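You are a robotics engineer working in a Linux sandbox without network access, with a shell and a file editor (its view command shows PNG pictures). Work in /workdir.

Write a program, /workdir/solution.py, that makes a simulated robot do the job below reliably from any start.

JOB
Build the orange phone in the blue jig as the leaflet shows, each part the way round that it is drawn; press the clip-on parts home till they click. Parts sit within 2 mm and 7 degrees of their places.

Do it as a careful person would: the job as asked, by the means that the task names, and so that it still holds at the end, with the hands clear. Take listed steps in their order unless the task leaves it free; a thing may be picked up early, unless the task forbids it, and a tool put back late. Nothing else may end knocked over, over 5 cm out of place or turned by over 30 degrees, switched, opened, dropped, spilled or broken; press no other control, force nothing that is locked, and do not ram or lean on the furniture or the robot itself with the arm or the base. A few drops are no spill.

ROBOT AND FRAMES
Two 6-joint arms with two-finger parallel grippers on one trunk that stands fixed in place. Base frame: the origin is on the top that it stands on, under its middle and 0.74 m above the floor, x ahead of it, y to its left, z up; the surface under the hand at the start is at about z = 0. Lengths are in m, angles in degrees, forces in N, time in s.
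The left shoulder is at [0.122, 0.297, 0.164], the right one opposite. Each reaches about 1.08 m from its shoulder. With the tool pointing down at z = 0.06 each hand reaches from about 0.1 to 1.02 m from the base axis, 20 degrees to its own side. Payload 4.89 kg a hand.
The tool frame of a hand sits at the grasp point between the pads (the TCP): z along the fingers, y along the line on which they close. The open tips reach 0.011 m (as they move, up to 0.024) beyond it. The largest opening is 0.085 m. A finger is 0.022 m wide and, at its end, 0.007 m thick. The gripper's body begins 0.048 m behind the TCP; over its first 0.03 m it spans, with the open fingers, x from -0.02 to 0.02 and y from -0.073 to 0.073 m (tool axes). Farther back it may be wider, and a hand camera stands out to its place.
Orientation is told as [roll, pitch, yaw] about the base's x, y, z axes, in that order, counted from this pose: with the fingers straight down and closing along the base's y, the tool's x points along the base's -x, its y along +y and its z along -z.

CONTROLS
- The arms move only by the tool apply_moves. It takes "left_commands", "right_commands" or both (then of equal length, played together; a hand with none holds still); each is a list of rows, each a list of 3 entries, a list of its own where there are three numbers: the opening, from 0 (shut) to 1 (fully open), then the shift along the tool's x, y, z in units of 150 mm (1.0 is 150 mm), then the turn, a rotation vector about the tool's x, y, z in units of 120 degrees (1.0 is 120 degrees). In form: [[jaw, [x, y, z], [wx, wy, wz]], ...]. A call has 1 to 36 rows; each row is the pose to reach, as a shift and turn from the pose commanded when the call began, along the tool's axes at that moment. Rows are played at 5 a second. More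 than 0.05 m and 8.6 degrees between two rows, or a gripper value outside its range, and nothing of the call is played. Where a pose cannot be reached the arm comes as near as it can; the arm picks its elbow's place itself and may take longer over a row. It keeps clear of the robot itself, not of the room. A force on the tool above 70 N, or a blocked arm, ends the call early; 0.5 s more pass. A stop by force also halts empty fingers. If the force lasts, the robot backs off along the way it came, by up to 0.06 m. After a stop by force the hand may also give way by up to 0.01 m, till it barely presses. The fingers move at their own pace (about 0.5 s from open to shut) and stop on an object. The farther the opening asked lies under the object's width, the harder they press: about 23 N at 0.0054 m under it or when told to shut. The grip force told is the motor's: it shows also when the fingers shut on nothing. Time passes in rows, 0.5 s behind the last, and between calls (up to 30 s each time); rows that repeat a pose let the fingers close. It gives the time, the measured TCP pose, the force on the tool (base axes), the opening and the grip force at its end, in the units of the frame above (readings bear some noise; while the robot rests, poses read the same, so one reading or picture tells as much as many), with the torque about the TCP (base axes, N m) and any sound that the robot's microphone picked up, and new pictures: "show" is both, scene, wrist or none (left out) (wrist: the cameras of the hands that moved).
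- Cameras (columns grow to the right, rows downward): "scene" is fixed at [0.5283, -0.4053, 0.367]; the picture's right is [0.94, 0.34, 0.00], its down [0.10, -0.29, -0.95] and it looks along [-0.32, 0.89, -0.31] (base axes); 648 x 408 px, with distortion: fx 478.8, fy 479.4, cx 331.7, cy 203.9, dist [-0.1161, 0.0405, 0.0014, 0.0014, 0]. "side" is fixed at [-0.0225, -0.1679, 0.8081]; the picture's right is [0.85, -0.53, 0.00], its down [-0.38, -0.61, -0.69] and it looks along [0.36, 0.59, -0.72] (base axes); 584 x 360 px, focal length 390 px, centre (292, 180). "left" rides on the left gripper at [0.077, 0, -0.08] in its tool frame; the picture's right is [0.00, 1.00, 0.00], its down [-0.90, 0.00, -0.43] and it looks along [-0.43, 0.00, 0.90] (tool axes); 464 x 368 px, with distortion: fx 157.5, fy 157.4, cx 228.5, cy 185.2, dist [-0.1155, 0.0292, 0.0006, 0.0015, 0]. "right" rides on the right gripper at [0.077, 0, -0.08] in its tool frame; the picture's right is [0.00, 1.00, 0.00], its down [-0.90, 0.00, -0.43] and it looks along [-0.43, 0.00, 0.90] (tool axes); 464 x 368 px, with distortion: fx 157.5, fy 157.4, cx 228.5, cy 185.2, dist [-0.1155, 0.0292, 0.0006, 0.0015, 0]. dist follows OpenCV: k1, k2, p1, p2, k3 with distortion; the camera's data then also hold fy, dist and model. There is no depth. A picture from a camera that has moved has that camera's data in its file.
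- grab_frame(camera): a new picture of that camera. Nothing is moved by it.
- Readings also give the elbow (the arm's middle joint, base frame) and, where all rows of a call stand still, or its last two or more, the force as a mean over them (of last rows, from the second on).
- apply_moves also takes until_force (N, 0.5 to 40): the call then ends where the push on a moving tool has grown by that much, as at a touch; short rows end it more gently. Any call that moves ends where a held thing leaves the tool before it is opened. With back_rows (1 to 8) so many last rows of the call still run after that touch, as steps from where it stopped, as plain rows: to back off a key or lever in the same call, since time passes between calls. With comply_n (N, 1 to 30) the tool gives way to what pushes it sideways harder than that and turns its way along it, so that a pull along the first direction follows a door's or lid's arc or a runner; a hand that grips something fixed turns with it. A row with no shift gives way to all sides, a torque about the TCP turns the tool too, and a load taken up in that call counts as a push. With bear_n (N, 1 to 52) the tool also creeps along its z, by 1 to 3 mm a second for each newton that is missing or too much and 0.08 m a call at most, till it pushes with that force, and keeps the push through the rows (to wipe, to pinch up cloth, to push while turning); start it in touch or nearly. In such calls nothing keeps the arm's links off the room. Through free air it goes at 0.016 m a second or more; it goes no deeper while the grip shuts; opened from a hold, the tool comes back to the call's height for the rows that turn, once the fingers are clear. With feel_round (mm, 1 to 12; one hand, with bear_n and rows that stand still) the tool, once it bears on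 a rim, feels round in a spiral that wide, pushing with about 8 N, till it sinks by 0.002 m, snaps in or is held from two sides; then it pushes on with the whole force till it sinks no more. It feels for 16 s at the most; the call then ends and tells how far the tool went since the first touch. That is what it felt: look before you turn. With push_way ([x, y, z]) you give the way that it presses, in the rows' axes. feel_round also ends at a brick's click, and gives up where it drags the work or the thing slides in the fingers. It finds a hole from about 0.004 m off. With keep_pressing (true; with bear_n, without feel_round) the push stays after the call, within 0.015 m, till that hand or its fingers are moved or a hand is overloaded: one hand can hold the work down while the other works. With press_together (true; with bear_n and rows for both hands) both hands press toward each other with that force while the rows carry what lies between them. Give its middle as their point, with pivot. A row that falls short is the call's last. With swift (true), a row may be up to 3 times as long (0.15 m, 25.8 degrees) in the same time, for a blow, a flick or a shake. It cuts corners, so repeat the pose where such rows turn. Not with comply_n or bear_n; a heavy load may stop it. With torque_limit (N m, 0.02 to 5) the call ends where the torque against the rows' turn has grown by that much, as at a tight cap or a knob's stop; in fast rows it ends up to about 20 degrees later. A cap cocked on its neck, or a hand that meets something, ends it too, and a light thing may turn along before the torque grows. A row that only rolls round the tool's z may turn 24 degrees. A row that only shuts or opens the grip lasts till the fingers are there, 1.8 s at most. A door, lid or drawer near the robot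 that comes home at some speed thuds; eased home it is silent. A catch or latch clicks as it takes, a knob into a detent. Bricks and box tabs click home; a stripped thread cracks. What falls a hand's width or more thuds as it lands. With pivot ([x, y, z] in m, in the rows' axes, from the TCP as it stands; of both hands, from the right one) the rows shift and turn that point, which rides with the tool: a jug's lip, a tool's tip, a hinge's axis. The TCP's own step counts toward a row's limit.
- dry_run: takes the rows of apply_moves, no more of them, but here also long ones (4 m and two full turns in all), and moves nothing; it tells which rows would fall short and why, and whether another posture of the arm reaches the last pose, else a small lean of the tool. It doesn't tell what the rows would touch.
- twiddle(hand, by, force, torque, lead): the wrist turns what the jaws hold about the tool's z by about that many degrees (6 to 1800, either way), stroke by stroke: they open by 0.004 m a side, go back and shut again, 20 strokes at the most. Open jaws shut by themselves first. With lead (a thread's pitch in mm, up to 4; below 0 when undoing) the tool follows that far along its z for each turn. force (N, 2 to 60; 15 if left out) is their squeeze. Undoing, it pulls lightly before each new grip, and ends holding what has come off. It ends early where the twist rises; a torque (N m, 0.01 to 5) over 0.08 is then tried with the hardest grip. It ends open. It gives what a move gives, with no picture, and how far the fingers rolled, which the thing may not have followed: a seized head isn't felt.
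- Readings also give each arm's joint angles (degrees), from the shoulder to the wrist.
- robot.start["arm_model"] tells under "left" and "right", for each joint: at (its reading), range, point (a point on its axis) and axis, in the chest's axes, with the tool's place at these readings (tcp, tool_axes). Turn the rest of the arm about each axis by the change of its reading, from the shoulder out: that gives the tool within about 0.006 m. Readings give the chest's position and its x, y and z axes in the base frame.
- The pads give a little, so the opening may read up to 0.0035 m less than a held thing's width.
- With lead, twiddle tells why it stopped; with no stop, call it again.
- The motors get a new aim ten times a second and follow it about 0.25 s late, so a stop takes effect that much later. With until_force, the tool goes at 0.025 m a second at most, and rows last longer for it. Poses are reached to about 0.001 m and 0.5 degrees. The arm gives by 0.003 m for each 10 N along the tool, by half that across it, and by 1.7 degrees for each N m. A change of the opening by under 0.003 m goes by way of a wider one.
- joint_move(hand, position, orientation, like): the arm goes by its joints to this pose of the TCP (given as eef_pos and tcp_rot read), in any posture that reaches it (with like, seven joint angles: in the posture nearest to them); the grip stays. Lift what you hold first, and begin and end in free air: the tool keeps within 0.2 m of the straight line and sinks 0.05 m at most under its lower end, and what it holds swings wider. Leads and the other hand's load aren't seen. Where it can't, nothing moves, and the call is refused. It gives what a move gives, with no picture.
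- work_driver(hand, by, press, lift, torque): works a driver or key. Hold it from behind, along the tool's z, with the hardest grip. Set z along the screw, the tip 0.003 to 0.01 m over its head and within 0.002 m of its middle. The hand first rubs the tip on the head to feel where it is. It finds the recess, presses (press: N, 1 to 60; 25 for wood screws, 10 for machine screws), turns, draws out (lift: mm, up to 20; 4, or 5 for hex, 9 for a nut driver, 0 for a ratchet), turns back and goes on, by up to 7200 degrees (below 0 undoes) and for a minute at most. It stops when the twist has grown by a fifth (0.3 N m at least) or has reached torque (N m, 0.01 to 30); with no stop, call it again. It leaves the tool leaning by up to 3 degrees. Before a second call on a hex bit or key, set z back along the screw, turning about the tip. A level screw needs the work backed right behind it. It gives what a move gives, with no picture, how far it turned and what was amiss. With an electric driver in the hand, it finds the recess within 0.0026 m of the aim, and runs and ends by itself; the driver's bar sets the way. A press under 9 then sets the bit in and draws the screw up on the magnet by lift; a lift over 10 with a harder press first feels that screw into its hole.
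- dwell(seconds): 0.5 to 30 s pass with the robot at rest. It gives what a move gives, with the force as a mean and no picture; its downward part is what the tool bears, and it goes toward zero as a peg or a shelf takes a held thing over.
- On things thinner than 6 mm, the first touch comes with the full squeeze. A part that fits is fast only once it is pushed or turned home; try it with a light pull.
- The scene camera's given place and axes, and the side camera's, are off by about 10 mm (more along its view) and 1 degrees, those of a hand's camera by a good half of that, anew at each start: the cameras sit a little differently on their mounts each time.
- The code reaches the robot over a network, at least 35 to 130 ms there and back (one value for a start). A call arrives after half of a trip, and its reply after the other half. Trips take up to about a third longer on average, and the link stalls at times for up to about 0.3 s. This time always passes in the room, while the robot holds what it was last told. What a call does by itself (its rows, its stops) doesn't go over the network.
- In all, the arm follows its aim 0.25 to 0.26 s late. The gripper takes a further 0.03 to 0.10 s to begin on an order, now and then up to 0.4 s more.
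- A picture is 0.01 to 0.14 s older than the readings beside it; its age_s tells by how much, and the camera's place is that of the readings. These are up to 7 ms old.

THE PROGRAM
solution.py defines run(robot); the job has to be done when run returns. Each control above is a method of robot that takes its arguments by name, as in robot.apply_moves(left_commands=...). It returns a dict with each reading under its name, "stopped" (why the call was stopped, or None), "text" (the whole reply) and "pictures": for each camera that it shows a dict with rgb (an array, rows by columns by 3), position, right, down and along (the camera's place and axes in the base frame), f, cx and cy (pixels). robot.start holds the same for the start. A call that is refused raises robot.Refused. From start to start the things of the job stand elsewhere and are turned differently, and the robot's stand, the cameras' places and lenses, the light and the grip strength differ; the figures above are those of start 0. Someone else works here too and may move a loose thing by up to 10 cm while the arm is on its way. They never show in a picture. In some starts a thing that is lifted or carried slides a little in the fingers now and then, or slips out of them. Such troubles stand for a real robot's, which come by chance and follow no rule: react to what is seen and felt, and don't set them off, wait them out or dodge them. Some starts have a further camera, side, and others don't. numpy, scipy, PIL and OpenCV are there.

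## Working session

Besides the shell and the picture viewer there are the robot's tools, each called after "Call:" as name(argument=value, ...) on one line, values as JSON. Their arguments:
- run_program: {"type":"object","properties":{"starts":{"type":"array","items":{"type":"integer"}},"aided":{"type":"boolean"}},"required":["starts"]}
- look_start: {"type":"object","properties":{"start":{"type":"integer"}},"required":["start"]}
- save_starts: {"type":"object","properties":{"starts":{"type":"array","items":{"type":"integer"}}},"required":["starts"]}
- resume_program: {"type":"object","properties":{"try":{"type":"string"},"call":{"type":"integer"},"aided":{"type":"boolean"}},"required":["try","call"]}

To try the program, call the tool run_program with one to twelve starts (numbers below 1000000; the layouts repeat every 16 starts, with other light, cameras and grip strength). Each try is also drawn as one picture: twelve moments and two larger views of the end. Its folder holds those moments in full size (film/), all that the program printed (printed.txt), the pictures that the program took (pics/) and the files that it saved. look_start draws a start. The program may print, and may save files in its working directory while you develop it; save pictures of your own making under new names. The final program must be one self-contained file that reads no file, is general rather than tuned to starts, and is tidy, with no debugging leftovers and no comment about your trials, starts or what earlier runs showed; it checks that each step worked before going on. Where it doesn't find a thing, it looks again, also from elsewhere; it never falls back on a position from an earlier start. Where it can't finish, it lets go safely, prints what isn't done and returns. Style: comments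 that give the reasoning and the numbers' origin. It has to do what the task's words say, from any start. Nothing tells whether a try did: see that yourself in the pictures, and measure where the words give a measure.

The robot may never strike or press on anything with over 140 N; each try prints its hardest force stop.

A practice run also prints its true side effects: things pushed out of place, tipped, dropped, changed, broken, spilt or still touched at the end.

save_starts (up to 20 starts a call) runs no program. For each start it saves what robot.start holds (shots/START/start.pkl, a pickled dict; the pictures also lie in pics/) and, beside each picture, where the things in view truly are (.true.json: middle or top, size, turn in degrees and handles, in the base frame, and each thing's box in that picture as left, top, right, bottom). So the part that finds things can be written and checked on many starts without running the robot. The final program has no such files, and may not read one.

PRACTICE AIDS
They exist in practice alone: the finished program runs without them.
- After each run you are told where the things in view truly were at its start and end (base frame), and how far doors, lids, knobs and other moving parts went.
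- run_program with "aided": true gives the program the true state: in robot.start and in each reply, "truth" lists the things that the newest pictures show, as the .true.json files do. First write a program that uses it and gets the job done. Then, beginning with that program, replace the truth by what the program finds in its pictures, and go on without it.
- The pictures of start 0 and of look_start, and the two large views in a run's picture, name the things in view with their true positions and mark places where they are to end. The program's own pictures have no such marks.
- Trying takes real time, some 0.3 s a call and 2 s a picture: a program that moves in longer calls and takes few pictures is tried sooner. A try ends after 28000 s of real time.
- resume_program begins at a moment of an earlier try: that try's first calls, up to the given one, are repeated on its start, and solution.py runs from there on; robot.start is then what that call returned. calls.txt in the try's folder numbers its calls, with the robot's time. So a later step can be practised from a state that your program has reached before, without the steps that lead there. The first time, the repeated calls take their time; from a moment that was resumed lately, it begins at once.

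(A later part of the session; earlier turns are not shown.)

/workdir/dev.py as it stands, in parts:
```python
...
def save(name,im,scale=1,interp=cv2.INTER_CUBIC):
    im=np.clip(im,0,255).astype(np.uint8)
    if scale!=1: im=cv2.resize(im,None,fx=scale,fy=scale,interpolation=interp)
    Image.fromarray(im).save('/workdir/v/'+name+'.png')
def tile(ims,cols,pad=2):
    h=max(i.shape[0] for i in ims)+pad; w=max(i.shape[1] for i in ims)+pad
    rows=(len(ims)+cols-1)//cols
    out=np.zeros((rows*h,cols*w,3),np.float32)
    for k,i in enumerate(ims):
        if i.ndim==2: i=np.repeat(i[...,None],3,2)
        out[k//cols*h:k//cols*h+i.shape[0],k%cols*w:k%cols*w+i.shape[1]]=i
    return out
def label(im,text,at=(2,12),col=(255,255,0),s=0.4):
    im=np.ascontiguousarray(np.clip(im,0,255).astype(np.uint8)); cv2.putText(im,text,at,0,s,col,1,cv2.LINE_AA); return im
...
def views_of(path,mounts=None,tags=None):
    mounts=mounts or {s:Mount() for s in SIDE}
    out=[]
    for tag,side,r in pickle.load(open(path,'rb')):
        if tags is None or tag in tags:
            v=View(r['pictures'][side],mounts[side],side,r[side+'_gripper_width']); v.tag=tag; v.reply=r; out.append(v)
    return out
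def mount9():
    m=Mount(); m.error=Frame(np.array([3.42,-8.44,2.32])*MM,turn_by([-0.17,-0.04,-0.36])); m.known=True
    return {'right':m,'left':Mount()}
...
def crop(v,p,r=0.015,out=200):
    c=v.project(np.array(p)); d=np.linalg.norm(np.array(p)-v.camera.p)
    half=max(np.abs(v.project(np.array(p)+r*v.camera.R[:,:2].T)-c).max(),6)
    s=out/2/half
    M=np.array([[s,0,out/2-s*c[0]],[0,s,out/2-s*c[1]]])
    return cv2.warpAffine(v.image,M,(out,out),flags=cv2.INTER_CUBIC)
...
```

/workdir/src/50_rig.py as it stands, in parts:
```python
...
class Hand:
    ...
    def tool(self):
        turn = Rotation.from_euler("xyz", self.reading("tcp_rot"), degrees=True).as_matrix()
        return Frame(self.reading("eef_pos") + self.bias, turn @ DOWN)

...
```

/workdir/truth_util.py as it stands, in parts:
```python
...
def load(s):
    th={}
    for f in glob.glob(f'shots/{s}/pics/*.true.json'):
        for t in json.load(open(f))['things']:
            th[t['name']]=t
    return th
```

```bash
cd /workdir; cat exp.py dev.py solution.py fake.py lib.py truth_util.py; ls runs; ls shots/0 shots/0/pics
```

```text
exec(open('/workdir/lib.py').read())
GUESS={'phone frame':(0.18,0.311,.013,-87),'earpiece':(0.335,-0.345,.013,-91),'selfie camera':(0.459,-0.344,.013,-91),'headphone jack':(0.273,-0.345,.013,-90),
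'loudspeaker':(0.273,-0.283,.013,-86),'vibration motor':(0.397,-0.282,.013,-88),'main board':(0.185,0.184,.013,-86),'port board':(0.282,0.143,.013,-92),
'wide camera':(0.458,-0.22,.013,-88),'main camera':(0.272,-0.221,.013,-91),'square shield':(0.334,-0.221,.013,-92),'card reader':(0.147,-0.117,0,-98),
'copper shield':(0.459,-0.282,.013,-93),'battery':(0.273,0.353,.013,-84),'link strip':(0.376,0.172,.012,-85),'large bracket':(0.2158,-0.109,0,95.9),
'small bracket':(0.116,-0.069,0,-89.3),'fingerprint reader':(0.397,-0.344,.013,-88),'back cover':(0.4394,0.3368,.0037,165.6),'camera cover':(0.3345,-0.283,.013,-90)}
BY={p.name:p for p in PARTS}
def pr(f): return '%s %.2f t%.2f'%((f.p*1000).round(2),f.yaw,f.tilt)
def setup(robot):
    rig=Rig(robot); rig.log=[]
    st=pickle.load(open('/workdir/shots/9/start.pkl','rb'))
    survey_room(rig.room,[View(st['pictures'][s],Mount(),s) for s in SIDE],0.012)
    h=rig.hands['right']; h.mount.error=Frame(np.array([3.42,-8.44,2.32])*MM,turn_by([-0.17,-0.04,-0.36])); h.mount.known=True
    rig.jig=Frame([0.32951,-0.0652,0],turn_z(-89.84)); rig.phone=rig.jig@Frame([0,0,JIG_PAD*MM])
    return rig,h
def snap(h,tag):
    v=h.look(); h.rig.log.append((tag,h.side,h.rig.reply)); pickle.dump(h.rig.log,open('log.pkl','wb')); return v
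def grip_frame(part,flip):
    return tool_frame(part.grip+[0,0,fingertip(part.width)],part.closing-90+180*flip)
def over(h,point,yaw,z=0.065):
    t=tool_frame([0,0,0],yaw); c=(t@STATED_CAMERA@h.mount.error).p
    return tool_frame([point[0]-c[0],point[1]-c[1],z],yaw)
def up(t,d): return t.shifted([0,0,d])
def travel(h,goal,z=0.085):
    if np.linalg.norm(goal.p[:2]-h.tool.p[:2])>0.1 or abs(wrap(goal.yaw-h.tool.yaw))>20:
        if h.tool.p[2]<z-0.005: h.go(up(h.tool,z-h.tool.p[2]))
        if goal.p[2]<z: h.go(up(goal,z-goal.p[2]))
    h.go(goal)
def inhand(h,part,held,tag):
    v=snap(h,tag); guess=v.tool@held
    p,cs=fit([v],part.shape,guess,(2*MM,0.1*MM,0.5,3),(0.6*MM,0)); d=v.tool.inverse()@p
    print('  inhand',tag,((d.p-held.p)*1000).round(2),turn_of(d.R@held.R.T).round(1),'expl %.2f shown %.2f'%(cs[0].explained,cs[0].shown),'w %.1f'%(h.opening*1000))
def pick(h,part,flip=None,squeeze=0.0054):
    g=GUESS[part.name]; pose=Frame(g[:3],turn_z(g[3])); target=h.rig.phone@part.place
    def score(f):
        G=grip_frame(part,f); ts=[pose@G,target@G,over(h,pose.p,(pose@G).yaw+180)]
        return min(clearance(h.rig.room,h.side,ts,part.width+0.01,h.other.balls[:3]).min(),0.03)-1e-5*np.abs(posture(h.side,ts)[3]).max()
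    if flip is None: flip=max((0,1),key=score)
    G=grip_frame(part,flip); print(part.name,'flip',flip,round(score(flip),3))
    h.jaw=min(0.085,part.width+0.009); yaw=(pose@G).yaw+180
    travel(h,over(h,pose.p,yaw)); v1=snap(h,part.name+' top')
    tilt=3 if part.name=='back cover' else 0.05
    pose,cs=fit([v1],part.shape,pose,(3*MM,0.1*MM,tilt,5))
    h.go(up(pose@G,0.022)); v2=snap(h,part.name+' near')
    p2,cs=fit([v1,v2],part.shape,pose,(3*MM,2*MM,tilt,5),(0.6*MM,0)); print('  seen',pr(pose),'|',pr(p2),np.round([c.explained for c in cs],2))
    if tilt>1: pose=p2
    if not part.symmetry: pose=Frame(pose.p,turn_z(g[3]))
    h.go(up(pose@G,0.004)); n=h.settle(pose@G,(0.8,0.5,0.2))
    held=h.tool.inverse()@pose; print('  settle',n,'miss',((G.inverse().p-held.p)*1000).round(2),h.force)
    held=Frame([held.p[0],G.inverse().p[1],held.p[2]],G.R.T)
    h.set_jaw(part.width-squeeze); print('  grip',h.opening*1000,h.reading('gripper_force'),h.force,h.sounds); h.sounds=[]
    h.rows([up(h.aim,0.003),up(h.aim,0.012),up(h.aim,0.03)]); inhand(h,part,held,part.name+' lifted')
    return held
def bear(h,f,n,target=None,held=None,tag=''):
    st=h.bear(f,n); d=target.inverse()@h.tool@held
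    print('  %sbear %d'%(tag,f),(d.p*1000).round(2),h.force.round(1),np.array(h.reading('torque')),'w %.1f'%(h.opening*1000),st or '',h.sounds or ''); h.sounds=[]
def place(h,part,held,forces=(4,8,14,20),shift=(0,0,0),hover=0.0035):
    target=h.rig.phone@part.place; goal=target@Frame(np.array(shift)*MM)@held.inverse()
    travel(h,up(goal,0.022)); inhand(h,part,held,part.name+' hover')
    h.go(up(goal,hover+0.002)); n=h.settle(up(goal,hover),(0.25,0.25,0.8)); print('  settle',n,((target.inverse()@h.tool@held).p*1000).round(2),h.force)
    bear(h,2,int(hover*1500)+4,target,held)
    for f in forces: bear(h,f,4,target,held)
    if forces: bear(h,2,4,target,held)
    h.set_jaw(part.width+0.004); h.rows([up(h.aim,0.004),up(h.aim,0.012),up(h.aim,0.03)])
    check(h,part)
def check(h,part):
    target=h.rig.phone@part.place
    v2=snap(h,part.name+' left'); h.go(over(h,target.p,h.tool.yaw+180,0.07)); v=snap(h,part.name+' placed')
    p,cs=fit([v,v2],part.shape,target,(2*MM,2*MM,0.3,3)); print('  placed',pr(target.inverse()@p),np.round([c.explained for c in cs],2),h.sounds or ''); h.sounds=[]
    return p
def press(h,x,y,z,yaw=0,forces=(2,5,10,15,20,30)):
    spot=h.rig.phone@Frame(np.array([x,y,z])*MM); tip=Frame([0,0,fingertip(0)])
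    goal=spot@tool_frame([0,0,fingertip(0)],yaw)
    if abs(wrap(goal.yaw-h.tool.yaw))>100: goal=spot@tool_frame([0,0,fingertip(0)],yaw+180)
    h.jaw=0; travel(h,up(goal,0.02)); h.go(up(goal,0.004)); h.settle(up(goal,0.003),(0.5,0.5,0.8))
    for f in forces: bear(h,f,9 if f==2 else 4,spot,tip,'press ')
    h.rows([up(h.tool,0.004),up(h.tool,0.02)])
from lib import *
from PIL import Image
def save(name,im,scale=1,interp=cv2.INTER_CUBIC):
    im=np.clip(im,0,255).astype(np.uint8)
    if scale!=1: im=cv2.resize(im,None,fx=scale,fy=scale,interpolation=interp)
    Image.fromarray(im).save('/workdir/v/'+name+'.png')
def tile(ims,cols,pad=2):
    h=max(i.shape[0] for i in ims)+pad; w=max(i.shape[1] for i in ims)+pad
    rows=(len(ims)+cols-1)//cols
    out=np.zeros((rows*h,cols*w,3),np.float32)
    for k,i in enumerate(ims):
        if i.ndim==2: i=np.repeat(i[...,None],3,2)
        out[k//cols*h:k//cols*h+i.shape[0],k%cols*w:k%cols*w+i.shape[1]]=i
    return out
def label(im,text,at=(2,12),col=(255,255,0),s=0.4):
    im=np.ascontiguousarray(np.clip(im,0,255).astype(np.uint8)); cv2.putText(im,text,at,0,s,col,1,cv2.LINE_AA); return im
def startof(s): return pickle.load(open(f'/workdir/shots/{s}/start.pkl','rb'))
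def views_of(path,mounts=None,tags=None):
    mounts=mounts or {s:Mount() for s in SIDE}
    out=[]
    for tag,side,r in pickle.load(open(path,'rb')):
        if tags is None or tag in tags:
            v=View(r['pictures'][side],mounts[side],side,r[side+'_gripper_width']); v.tag=tag; v.reply=r; out.append(v)
    return out
def mount9():
    m=Mount(); m.error=Frame(np.array([3.42,-8.44,2.32])*MM,turn_by([-0.17,-0.04,-0.36])); m.known=True
    return {'right':m,'left':Mount()}
def ortho(V,F,size,st,n=6,steep=0.0,power=2):
    g=[]
    for v in V:
        d=unit(v.camera.p-F.p)@F.R[:,2]
        g.append(v.grain(F.p) if d>steep else 1)
    idx=np.argsort(g)[:n]
    acc=np.zeros((*size,3));W=np.zeros(size)
    for i in idx:
        if g[i]>=1: continue
        im,ok=V[i].plan(F,size,st); w=ok/(g[i]*1e3)**power
        acc+=im*w[...,None];W+=w
    return acc/(W[...,None]+1e-9)
def crop(v,p,r=0.015,out=200):
    c=v.project(np.array(p)); d=np.linalg.norm(np.array(p)-v.camera.p)
    half=max(np.abs(v.project(np.array(p)+r*v.camera.R[:,:2].T)-c).max(),6)
    s=out/2/half
    M=np.array([[s,0,out/2-s*c[0]],[0,s,out/2-s*c[1]]])
    return cv2.warpAffine(v.image,M,(out,out),flags=cv2.INTER_CUBIC)
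P9={'jack':(0.273,-0.345,.018),'earpiece':(0.335,-0.345,.018),'finger':(0.397,-0.344,.017),'selfie':(0.459,-0.344,.018),
       'copper':(0.459,-0.282,.017),'motor':(0.397,-0.282,.018),'camcover':(0.335,-0.283,.018),'speaker':(0.273,-0.283,.018),
       'maincam':(0.272,-0.221,.018),'square':(0.334,-0.221,.017),'pedestal':(0.397,-0.221,.013),'wide':(0.458,-0.22,.018),
       'card':(0.147,-0.117,.004),'port':(0.282,0.143,.016)}
def gridded(im,st,every=5,gain=1):
    """im rows along x, cols along y -> shown with x to the right, y up"""
    im=np.clip(im.transpose(1,0,2)[::-1]*gain,0,255).astype(np.uint8).copy(); H,W=im.shape[:2]
    px=lambda x:(W-1)/2+x*MM/st; py=lambda y:(H-1)/2-y*MM/st
    for x in range(-120,121,every):
        for y in range(-120,121,every):
            c=(int(round(px(x))),int(round(py(y))))
            if 0<=c[0]<W and 0<=c[1]<H: cv2.circle(im,c,1,(0,255,255) if x%10==0 and y%10==0 else (255,255,255),-1 )
        if x%10==0: im=label(im,str(x),(int(px(x))-8,H-3),s=0.35); im=label(im,str(x),(1,int(py(x))+4),s=0.35)
    return im
def sweep(V,F,size,st,zs,n=8):
    g=[v.grain(F.p) if unit(v.camera.p-F.p)[2]>0.6 else 1 for v in V]; idx=[i for i in np.argsort(g)[:n] if g[i]<1.0e-3]
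    out=[]
    for z in zs:
        ims=[];oks=[]
        for i in idx:
            im,ok=V[i].plan(Frame([*F.p[:2],z],F.R),size,st); im=np.log(im+10); im=cv2.GaussianBlur(im,(0,0),0.3e-3/st)-cv2.GaussianBlur(im,(0,0),1e-3/st); ims.append(im*ok[...,None])
        out.append((np.sum(ims,0)**2).sum()/(np.array(ims)**2).sum()/len(idx))
    return zs[np.argmax(out)],max(out),len(idx)
exec(open('/workdir/exp.py').read())
def trial(h,part,top,depth,squeeze,pose,pre=0.006):
    part.grip=np.array([0,0,top-depth])*MM
    G=max((grip_frame(part,f) for f in (0,1)),key=lambda G:min(h.room_for([pose@G]),0.02)-1e-5*abs(wrap((pose@G).yaw-h.tool.yaw)))
    h.jaw=part.width+pre; travel(h,over(h,pose.p,(pose@G).yaw+180)); v=h.look()
    p,cs=fit([v],part.shape,pose,(3*MM,0.01*MM,0.01,5 if part.symmetry else 0.01))
    if cs[0].explained<0.5: print(' lost',cs[0].explained); return None
    h.go(up(p@G,0.02)); h.go(up(p@G,0.004)); h.settle(p@G,(0.8,0.5,0.15)); z=((p@G).inverse()@h.tool).p[2]*1000
    h.set_jaw(part.width-squeeze*MM); a=(h.opening*1000,h.reading('gripper_force'),h.force[2])
    h.hold(2); b=(h.opening*1000,h.reading('gripper_force'),h.force[2])
    low=h.aim
    st=h.rows([up(low,0.003),up(low,0.008),up(low,0.015)]); c=(h.opening*1000,h.reading('gripper_force'))
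    v=snap(h,'%s %.1f %.1f'%(part.name,depth+z,squeeze))
    print(part.name[:8],'d %.1f sq %.1f'%(depth+z,squeeze),'w%.1f f%.1f z%.1f'%a,'| w%.1f f%.1f z%.1f'%b,'| w%.1f f%.1f'%c,st or '')
    if abs(c[0]-b[0])>0.6 or c[0]<part.width*1000-squeeze+0.2:
        h.jaw=part.width+pre; h.rows([up(h.aim,0.01)]); return p
    h.go(up(low,0.003)); h.settle(up(low,0.002),(0.4,0.4,0.6)); h.bear(2,6); h.set_jaw(part.width+pre); h.rows([up(h.aim,0.005),up(h.aim,0.02)])
    return p
def run(robot):
    rig,h=setup(robot)
    for name,top in (('main camera',4.5),('square shield',3.7),('earpiece',5),('selfie camera',4.7),('vibration motor',4.5),('copper shield',3.7)):
        part=BY[name]; g=GUESS[name]; pose=Frame(g[:3],turn_z(g[3]))
        for depth,sq in ((3.3,1.5),(2.5,1.5),(1.8,1.5),(1.2,1.5),(3.3,3),(2.5,3),(1.8,3)):
            try: pose=trial(h,part,top,depth,sq,pose)
            except Trouble as e: print(e); break
            if pose is None: break
from dev import *
class Fake:
    class Refused(Exception): pass
    def __init__(s,start): s.start=start; s.st=dict(start); s.calls=0; s.nrows=0
    def apply_moves(s,**kw):
        s.st=dict(s.st); s.calls+=1
        for side in SIDE:
            rows=kw.get(side+'_commands')
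            if rows:
                s.nrows+=len(rows)
                T=Frame(s.st[side+'_eef_pos'],Rotation.from_euler('xyz',s.st[side+'_tcp_rot'],degrees=True).as_matrix()@DOWN)
                last=Frame()
                for j,p,w in rows:
                    F=Frame(np.array(p)*.15,turn_by(np.array(w)*120)); d=last.inverse()@F; last=F
                    assert np.linalg.norm(d.p)<=0.05 and np.linalg.norm(turn_of(d.R))<=8.6
                T=T@F; s.st[side+'_eef_pos']=T.p; s.st[side+'_tcp_rot']=Rotation.from_matrix(T.R@DOWN).as_euler('xyz',degrees=True); s.st[side+'_gripper_width']=j*0.085
        s.st['stopped']=None; s.st['text']=''
        return s.st
import glob
for _f in sorted(glob.glob('/workdir/src/[0-9]*.py')): exec(compile(open(_f).read(),_f,'exec'))
import pickle,json,sys,time
np.set_printoptions(suppress=True,linewidth=200,precision=4)
import json,glob
def load(s):
    th={}
    for f in glob.glob(f'shots/{s}/pics/*.true.json'):
        for t in json.load(open(f))['things']:
            th[t['name']]=t
    return th
002_start1
003_start9
004_start9
005_start9
006_start9
007_start9
008_start9
009_start9
010_start9
011_start9
012_start9
013_start9
014_start9
015_start9
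016_start9
shots/0:
pics
start.pkl

shots/0/pics:
000_left.json
000_left.png
000_left.true.json
000_right.json
000_right.png
000_right.true.json
000_scene.json
000_scene.png
000_scene.true.json
000_side.json
000_side.png
000_side.true.json
```

View /workdir/v/leaf_78910.png

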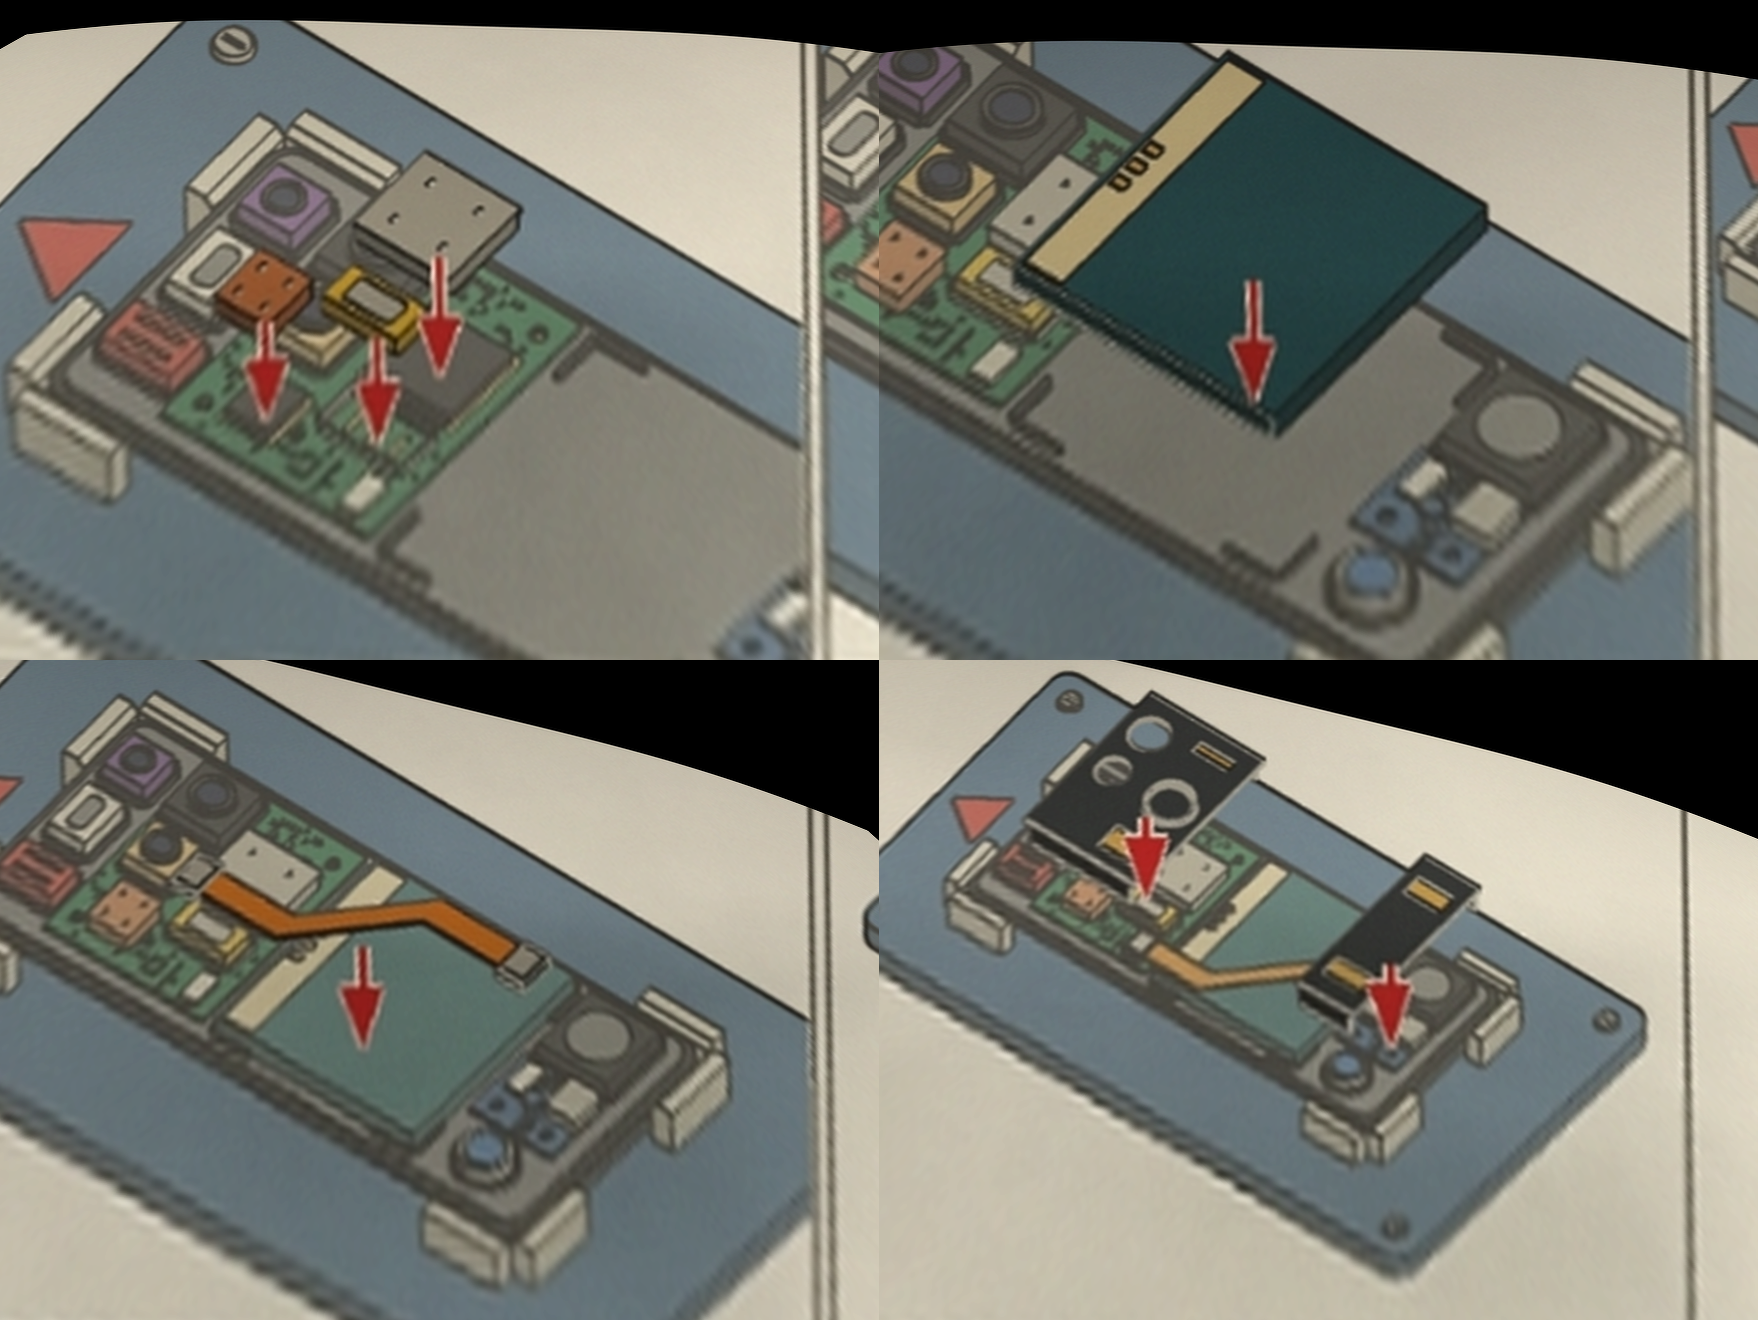

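View /workdir/v/leaf_2456.png

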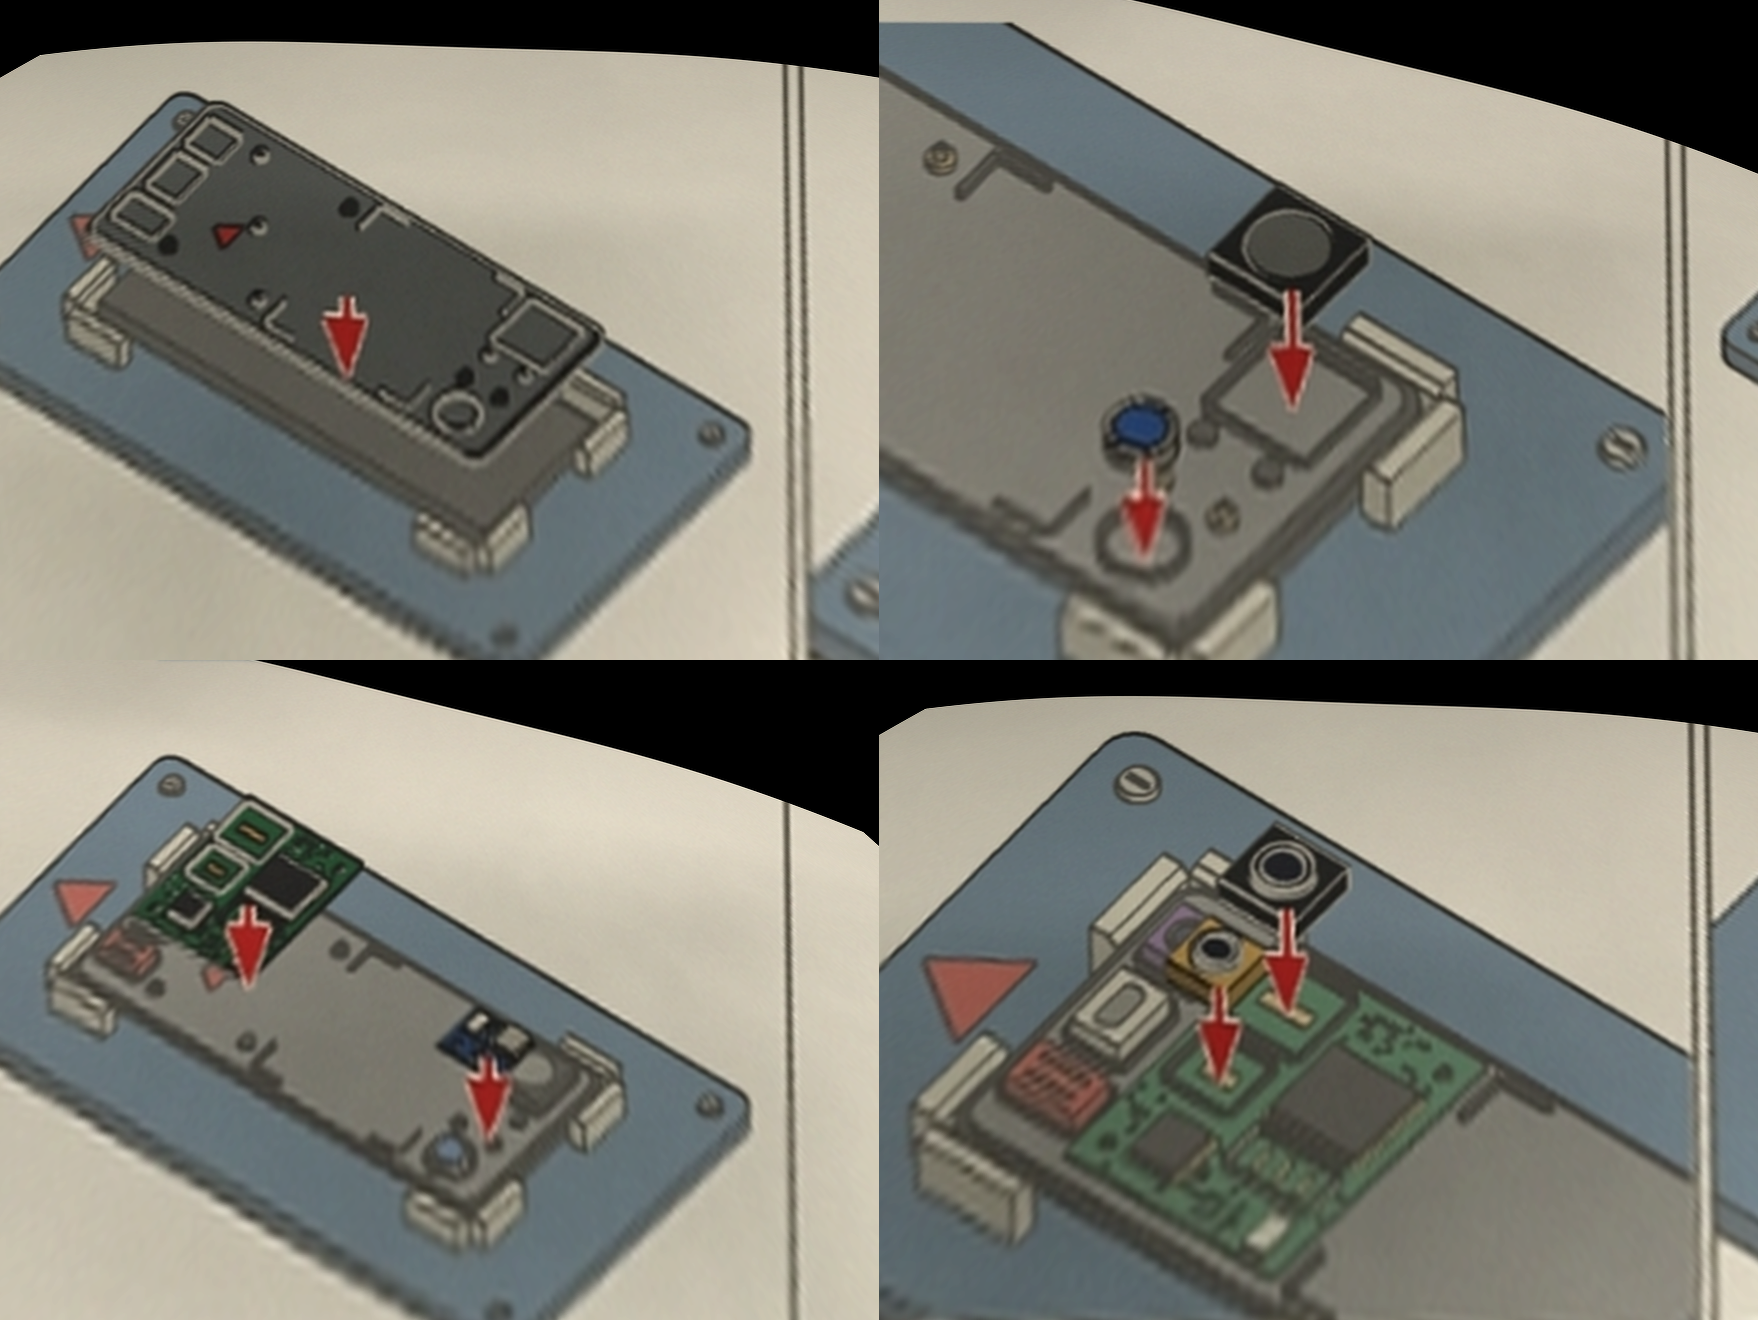

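```bash
cd /workdir; python3 -c "
from truth_util import *
for k,t in load(9).items(): print(t)
"; cat runs/015_start9/printed.txt; cat runs/015_start9/calls.txt | tail -60 | cut -c1-150
```

```text
{'name': 'phone frame', 'centre': [0.18, 0.311, 0.017], 'size': [0.138, 0.062, 0.008], 'yaw': -87.0, 'tilt': 0, 'foot_top_z': [0.013, 0.021]}
{'name': 'earpiece', 'centre': [0.335, -0.345, 0.016], 'size': [0.009, 0.013, 0.005], 'yaw': -91.0, 'tilt': 0, 'foot_top_z': [0.013, 0.018]}
{'name': 'selfie camera', 'centre': [0.459, -0.344, 0.016], 'size': [0.01, 0.01, 0.005], 'yaw': -91.0, 'tilt': 0, 'foot_top_z': [0.013, 0.018], 'box': [18, 122, 27, 127]}
{'name': 'headphone jack', 'centre': [0.273, -0.345, 0.016], 'size': [0.013, 0.009, 0.005], 'yaw': -90.0, 'tilt': 0, 'foot_top_z': [0.013, 0.018]}
{'name': 'loudspeaker', 'centre': [0.273, -0.283, 0.016], 'size': [0.017, 0.017, 0.005], 'yaw': -86.0, 'tilt': 0, 'foot_top_z': [0.013, 0.018], 'box': [-36, -1, -16, 21]}
{'name': 'vibration motor', 'centre': [0.397, -0.282, 0.015], 'size': [0.011, 0.011, 0.005], 'yaw': -88.0, 'tilt': 0, 'foot_top_z': [0.013, 0.018], 'box': [28, 94, 36, 100]}
{'name': 'green main board', 'centre': [0.185, 0.184, 0.015], 'size': [0.039, 0.053, 0.003], 'yaw': -86.0, 'tilt': 0, 'foot_top_z': [0.013, 0.016]}
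{'name': 'blue port board', 'centre': [0.282, 0.143, 0.015], 'size': [0.02, 0.018, 0.005], 'yaw': -92.0, 'tilt': 0, 'foot_top_z': [0.013, 0.018], 'box': [193, 29, 204, 40]}
{'name': 'teal battery', 'centre': [0.273, 0.353, 0.016], 'size': [0.048, 0.052, 0.005], 'yaw': -84.0, 'tilt': 0, 'foot_top_z': [0.013, 0.018], 'box': [285, 13, 313, 48]}
{'name': 'fingerprint reader', 'centre': [0.397, -0.344, 0.015], 'size': [0.012, 0.012, 0.004], 'yaw': -92.0, 'tilt': 0, 'foot_top_z': [0.013, 0.017], 'box': [-3, 92, 8, 99]}
{'name': 'main camera', 'centre': [0.272, -0.221, 0.016], 'size': [0.014, 0.014, 0.006], 'yaw': -91.0, 'tilt': 0, 'foot_top_z': [0.013, 0.019], 'box': [3, 11, 25, 28]}
{'name': 'wide camera', 'centre': [0.458, -0.22, 0.016], 'size': [0.011, 0.011, 0.006], 'yaw': -88.0, 'tilt': 0, 'foot_top_z': [0.013, 0.019], 'box': [65, 122, 72, 126]}
{'name': 'square shield', 'centre': [0.334, -0.221, 0.015], 'size': [0.018, 0.018, 0.004], 'yaw': -92.0, 'tilt': 0, 'foot_top_z': [0.013, 0.017], 'box': [34, 59, 51, 71]}
{'name': 'copper shield', 'centre': [0.459, -0.282, 0.015], 'size': [0.01, 0.012, 0.004], 'yaw': -93.0, 'tilt': 0, 'foot_top_z': [0.013, 0.017], 'box': [44, 122, 51, 128]}
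{'name': 'card reader', 'centre': [0.147, -0.117, 0.002], 'size': [0.014, 0.008, 0.004], 'yaw': 81.0, 'tilt': 0, 'foot_top_z': [0.0, 0.004]}
{'name': 'orange link strip', 'centre': [0.376, 0.172, 0.013], 'size': [0.07, 0.03, 0.003], 'yaw': -85.0, 'tilt': 0, 'foot_top_z': [0.012, 0.014], 'box': [198, 74, 228, 92]}
phone frame flip 0 0.013
  seen [179.67 311.11  12.34] -87.25 t0.01 | [179.77 311.12  12.29] -87.23 t0.11 [0.83 0.77]
  settle 11 miss [-0.54  0.58 -0.07] [ 0.1 -0.2  0.3]
  grip 61.800000000000004 13.7 [ 0.1  -0.37  0.25] []
  inhand phone frame lifted [-0.26  0.21 -0.22] [-1.  -0.1  0.2] expl 0.78 shown 0.96 w 61.8
  inhand phone frame hover [ 0.01  0.29 -0.49] [-1.   0.   0.2] expl 0.64 shown 0.96 w 61.8
  settle 6 [0.3  0.01 7.65] [ 0.4  1.1 -0.1]
  bear 2 [ 0.1  -0.22 -0.65] [0.2 0.1 0.1] [-0.03  0.06  0.04] w 61.8  
  bear 4 [ 0.1  -0.12 -0.75] [ 0.4 -0.1  3.2] [-0.01  0.09  0.01] w 61.8  
  bear 8 [ 0.    0.28 -1.65] [-0.8 -0.6  6.4] [-0.03  0.09 -0.02] w 61.8  
  bear 14 [-0.5   0.18 -4.55] [-0.5 -0.8  9.2] [-0.01 -0.04 -0.01] w 61.8  
  bear 20 [ 0.2   0.04 -7.65] [-2.5 -1.8 15.4] [-0.1   0.15 -0.03] w 61.8  
  bear 2 [ 0.3   0.04 -7.45] [ 0.5 -0.1  3.9] [-0.01 -0.06 -0.07] w 61.8  
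  placed [ 0.35 -0.06 -0.71] 0.05 t0.08 [0.7  0.52] 
earpiece flip 1 0.03
  seen [ 334.87 -344.98   13.  ] -90.47 t0.00 | [ 334.87 -344.96   12.63] -90.53 t0.00 [0.95 0.58]
  settle 5 miss [-0.21  0.44  0.09] [ 0.6  0.3 -0.8]
  grip 0.0 14.6 [-0.36 -0.08  4.48] []
  inhand earpiece lifted [ 0. -0.  0.] [-0. -0. -0.] expl 0.00 shown 0.00 w 4.2
  inhand earpiece hover [0. 0. 0.] [ 0. -0. -0.] expl 0.00 shown 0.00 w 4.2
  settle 11 [ 0.14 -0.02  3.51] [ 0.   0.1 -0.3]
  bear 2 [-0.61 -0.02 -1.29] [-0.  -0.   0.8] [-0.02  0.   -0.02] w 4.2  
  bear 4 [-0.56  0.08 -1.39] [-0.5  0.3  3.7] [-0.01 -0.02  0.01] w 3.2  
  bear 8 [-0.01  0.23 -1.79] [-1.2 -1.9  7.4] [-0.03  0.01 -0.03] w 0.0  
  bear 14 [-0.21  0.28 -1.89] [-0.2 -2.4 12. ] [-0.05  0.   -0.03] w 0.0  
  bear 20 [-0.31  0.32 -1.99] [-1.4 -4.4 19.3] [-0.1   0.02 -0.03] w 0.0  
  bear 2 [-0.31 -0.02 -1.39] [ 0.9 -0.8  4.1] [-0.08 -0.03  0.03] w 4.0 stopped in row 4 (right hand): the held thing left the tool; the commanded pose is now the measured one 
  placed [ 0.09 -0.03 -2.97] -0.25 t0.02 [0.27 0.2 ] 
selfie camera flip 0 0.022
  seen [ 459.07 -343.75   13.01] -91.69 t0.00 | [ 459.11 -343.75   12.71] -91.06 t0.00 [0.77 0.68]
  settle 10 miss [ 0.11 -0.14  0.27] [-0.3 -0.3 -0.7]
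  grip 10.0 15.2 [ 0.03 -0.04 -0.16] []
  inhand selfie camera lifted [-0. -0.  0.] [ 0. -0.  0.] expl 0.00 shown 0.00 w 2.6
  inhand selfie camera hover [-0.  0.  0.] [ 0.  0. -0.] expl 0.00 shown 0.00 w 2.6
  settle 11 [-0.04 -0.02  3.75] [ 0.1 -0.3  0.6]
  bear 2 [-0.44 -0.12 -0.95] [ 0.1 -0.1  1.1] [ 0.02  0.03 -0.02] w 2.0  
  bear 4 [-0.3  -0.17 -1.05] [-0.2 -0.4  3.8] [-0.01  0.03  0.  ] w 0.8  
  bear 8 [-0.4  -0.07 -1.15] [-0.8 -1.2  6.6] [-0.05  0.07  0.02] w 0.8  
  bear 14 [-0.5   0.13 -1.35] [-1.9 -2.1 13. ] [-0.1   0.1   0.03] w 0.8  
  bear 20 [-0.5   0.09 -1.44] [-3.6 -3.5 19.9] [-0.11  0.16 -0.03] w 0.8  
  bear 2 [-0.3   0.03 -0.85] [-0.5 -0.2  4.6] [0. 0. 0.] w 2.0  
  placed [ 0.2   0.45 -3.99] -0.11 t0.01 [0.33 0.43] 
headphone jack flip 1 -1.0
Traceback (most recent call last):
  File "solution.py", line 5, in run
    held=pick(h,part); place(h,part,held,hover=0.008 if part is PARTS[0] else 0.0035)
  File "<string>", line 44, in pick
  File "/workdir/src/50_rig.py", line 133, in go
    raise Trouble(f"no clear way for the {self.side} arm to {goal.p.round(3)}")
<run_path>.Trouble: no clear way for the right arm to [ 0.27  -0.346  0.062]
81 97.6 s apply_moves
82 98.8 s apply_moves
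83 99.6 s apply_moves
84 101.0 s apply_moves
85 101.8 s apply_moves
86 102.8 s apply_moves
87 107.8 s apply_moves
88 110.2 s apply_moves
89 111.2 s apply_moves
90 112.0 s apply_moves
91 113.5 s apply_moves
92 114.3 s apply_moves
93 115.3 s apply_moves
94 116.1 s apply_moves
95 116.9 s apply_moves
96 117.7 s apply_moves
97 118.5 s apply_moves
98 119.3 s apply_moves
99 120.1 s apply_moves
100 120.9 s apply_moves
101 121.7 s apply_moves
102 122.5 s apply_moves
103 123.3 s apply_moves
104 124.3 s apply_moves
105 125.5 s apply_moves
106 126.3 s apply_moves
107 127.1 s apply_moves
108 132.2 s apply_moves
109 137.2 s apply_moves
110 141.2 s apply_moves
111 142.2 s apply_moves
112 142.9 s apply_moves
113 144.0 s apply_moves
114 144.8 s apply_moves
115 145.6 s apply_moves
116 146.4 s apply_moves
117 147.2 s apply_moves
118 148.0 s apply_moves
119 148.8 s apply_moves
120 149.6 s apply_moves
121 150.4 s apply_moves
122 151.2 s apply_moves
123 152.0 s apply_moves
124 152.8 s apply_moves
125 155.2 s apply_moves
126 156.6 s apply_moves
127 158.0 s apply_moves
128 159.4 s apply_moves
129 160.8 s apply_moves
130 162.2 s apply_moves
131 163.2 s apply_moves
132 164.4 s apply_moves
133 165.2 s apply_moves
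134 166.6 s apply_moves
135 167.4 s apply_moves
136 168.5 s apply_moves
137 173.5 s apply_moves
138 175.9 s apply_moves
139 176.9 s apply_moves
140 177.7 s apply_moves
```

```bash
cd /workdir; cat runs/016_start9/printed.txt | cut -c1-200; ls runs/016_start9; python3 -c "
import pickle
s=pickle.load(open('shots/9/start.pkl','rb')); print(s.keys()); print(s['text'])"
```

```text
main cam d 3.3 sq 1.5 w14.2 f3.3 z0.2 | w14.2 f3.3 z0.2 | w14.2 f2.9 
main cam d 2.5 sq 1.5 w13.9 f5.1 z0.4 | w13.9 f4.8 z0.9 | w13.9 f4.2 
main cam d 1.7 sq 1.5 w12.4 f1.2 z2.3 | w12.4 f1.2 z3.1 | w11.4 f0.2 
main cam d 1.1 sq 1.5 w11.5 f0.4 z0.8 | w11.5 f0.3 z1.2 | w11.5 f0.0 
main cam d 3.1 sq 3.0 w13.8 f10.5 z0.3 | w13.8 f10.0 z0.1 | w13.8 f9.4 
main cam d 2.7 sq 3.0 w14.1 f9.7 z-0.2 | w14.1 f10.3 z-0.4 | w14.1 f10.0 
main cam d 2.0 sq 3.0 w10.7 f0.7 z3.1 | w10.7 f1.4 z4.7 | w10.2 f0.1 
square s d 3.2 sq 1.5 w18.0 f4.7 z0.0 | w18.0 f4.5 z0.1 | w18.0 f4.8 
square s d 2.4 sq 1.5 w18.1 f4.4 z0.3 | w18.1 f4.2 z-0.0 | w18.1 f4.3 
square s d 1.8 sq 1.5 w16.2 f1.2 z2.0 | w16.2 f0.8 z3.4 | w15.8 f0.0 
square s d 1.3 sq 1.5 w16.5 f1.1 z1.3 | w16.5 f0.4 z2.0 | w15.6 f0.1 
square s d 3.3 sq 3.0 w18.1 f9.6 z-0.2 | w18.1 f10.3 z-0.1 | w18.1 f9.1 
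square s d 2.5 sq 3.0 w17.8 f9.3 z0.3 | w17.8 f9.3 z0.2 | w17.8 f9.4 
square s d 1.5 sq 3.0 w14.9 f0.3 z3.0 | w14.9 f0.2 z3.7 | w14.4 f0.1 
no clear way for the right arm to [ 0.251 -0.34   0.065]
selfie c d 3.4 sq 1.5 w10.0 f6.0 z-0.1 | w10.0 f5.9 z0.3 | w10.0 f6.1 
selfie c d 2.4 sq 1.5 w10.3 f5.6 z-0.0 | w10.3 f5.1 z0.3 | w10.3 f5.5 
selfie c d 1.7 sq 1.5 w7.6 f0.3 z1.4 | w7.6 f0.2 z2.7 | w7.6 f0.1 
selfie c d 1.0 sq 1.5 w9.0 f0.0 z0.1 | w8.5 f0.2 z0.8 | w8.5 f0.1 
selfie c d 3.4 sq 3.0 w10.2 f9.5 z0.1 | w10.2 f8.8 z0.4 | w10.2 f9.3 
selfie c d 2.6 sq 3.0 w9.8 f14.6 z0.2 | w9.8 f14.2 z0.1 | w9.8 f14.2 
selfie c d 2.0 sq 3.0 w6.7 f0.6 z3.8 | w6.7 f0.4 z3.8 | w6.7 f0.2 
vibratio d 3.0 sq 1.5 w11.0 f10.3 z0.4 | w11.0 f10.5 z-0.1 | w11.0 f10.7 
vibratio d 2.4 sq 1.5 w9.8 f0.5 z3.1 | w9.8 f0.7 z2.2 | w9.8 f0.0 
vibratio d 1.9 sq 1.5 w8.3 f0.7 z2.2 | w8.3 f0.1 z2.4 | w8.3 f0.0 
vibratio d 1.2 sq 1.5 w9.4 f0.2 z0.7 | w9.4 f0.1 z1.2 | w9.4 f0.1 
vibratio d 3.4 sq 3.0 w11.1 f11.6 z0.0 | w11.1 f11.8 z0.0 | w11.1 f11.5 
vibratio d 2.6 sq 3.0 w7.3 f0.0 z4.7 | w7.3 f0.0 z5.3 | w7.3 f0.0 
vibratio d 1.9 sq 3.0 w6.9 f0.4 z3.4 | w6.9 f0.3 z4.3 | w6.9 f0.0 
no clear way for the right arm to [ 0.542 -0.29   0.085]
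calls.txt
film
film.png
log.pkl
pics
printed.txt
solution.py
dict_keys(['stopped', 'text', 'time_s', 'left_eef_pos', 'left_tcp_rot', 'left_force', 'left_torque', 'left_gripper_width', 'left_gripper_force', 'left_joint angles', 'left_elbow', 'right_eef_pos', 'right_tcp_rot', 'right_force', 'right_torque', 'right_gripper_width', 'right_gripper_force', 'right_joint angles', 'right_elbow', 'chest position', 'chest axes', 'pictures', 'arm_model'])
time_s: 0.0
left_eef_pos: [0.5188, 0.2134, 0.3347]
left_tcp_rot: [0.0, 0.0, 0.0]
left_force: [0.5, 0.5, 0.4]
left_torque: [-0.01, 0.0, 0.01]
left_gripper_width: 0.0852
left_gripper_force: 0.1
left_joint angles: [8.8, -0.9, 0.0, 92.7, 91.8, 90.0, 8.8]
left_elbow: [0.0537, 0.4112, 0.591]
right_eef_pos: [0.626, -0.2179, 0.2839]
right_tcp_rot: [0.0, 0.0, 0.0]
right_force: [-0.2, -0.2, 0.2]
right_torque: [0.0, 0.0, 0.05]
right_gripper_width: 0.0852
right_gripper_force: 0.1
right_joint angles: [6.8, 13.2, 0.0, 84.4, 97.6, 90.0, 6.8]
right_elbow: [0.1563, -0.4037, 0.5769]
chest position: [-0.0, -0.0001, 0.164]
chest axes: [[1.0, -0.0002, 0.0], [0.0002, 1.0, 0.0], [0.0, 0.0, 1.0]]
```

```bash
cd /workdir; cat > /tmp/a.py <<'E'
import sys; sys.path.insert(0,'/workdir')
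from dev import *
V=views_of('runs/016_start9/log.pkl',mount9())
ims=[]
for v in V:
    if v.tag.split()[-2] in('3.3','3.2','3.0','3.4') and v.tag.endswith('1.5'):
        im=crop(v,v.tool([0,0,0.02]),0.03,440); ims.append(label(im,v.tag))
V2=views_of('runs/015_start9/log.pkl',mount9())
for v in V2:
    if v.tag in('phone frame placed','earpiece near'): ims.append(label(cv2.resize(v.image,(440,349)),v.tag))
save('a',tile(ims,3))
from truth_util import load
for s in range(16):
    t=load(s); P=np.array([x['centre'] for x in t.values()]); print(s,P.min(0),P.max(0),sorted({x['foot_top_z'][0] for x in t.values()}))
E
python3 /tmp/a.py
```

```text
0 [0.108 0.067 0.002] [0.614 0.871 0.017] [0.0, 0.012, 0.013]
1 [ 0.218 -0.255  0.002] [0.46  0.444 0.017] [0.0, 0.012, 0.013]
2 [ 0.121 -0.356  0.002] [0.437 0.277 0.017] [0.0, 0.012, 0.013]
3 [ 0.219 -0.43   0.008] [0.437 0.327 0.017] [0.006, 0.012, 0.013]
4 [ 0.062 -0.205  0.005] [0.404 0.49  0.017] [0.0, 0.012, 0.013]
5 [ 0.121 -0.198  0.002] [0.403 0.496 0.017] [0.0, 0.012, 0.013]
6 [ 0.188 -0.265  0.008] [0.409 0.425 0.017] [0.006, 0.012, 0.013]
7 [0.129 0.022 0.002] [0.403 0.734 0.017] [0.0, 0.012, 0.013]
8 [ 0.222 -0.419  0.002] [0.463 0.327 0.017] [0.0, 0.012, 0.013]
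9 [ 0.147 -0.345  0.002] [0.459 0.353 0.017] [0.0, 0.012, 0.013]
10 [ 0.123 -0.286  0.008] [0.458 0.419 0.017] [0.006, 0.012, 0.013]
11 [ 0.181 -0.374  0.002] [0.423 0.34  0.017] [0.0, 0.012, 0.013]
12 [ 0.133 -0.391  0.002] [0.449 0.357 0.017] [0.0, 0.012, 0.013]
13 [ 0.108 -0.125  0.002] [0.483 0.61  0.017] [0.0, 0.012, 0.013]
14 [ 0.129 -0.012  0.008] [0.364 0.759 0.017] [0.006, 0.012, 0.013]
15 [ 0.183 -0.451  0.01 ] [0.442 0.292 0.017] [0.0, 0.012, 0.013]
```

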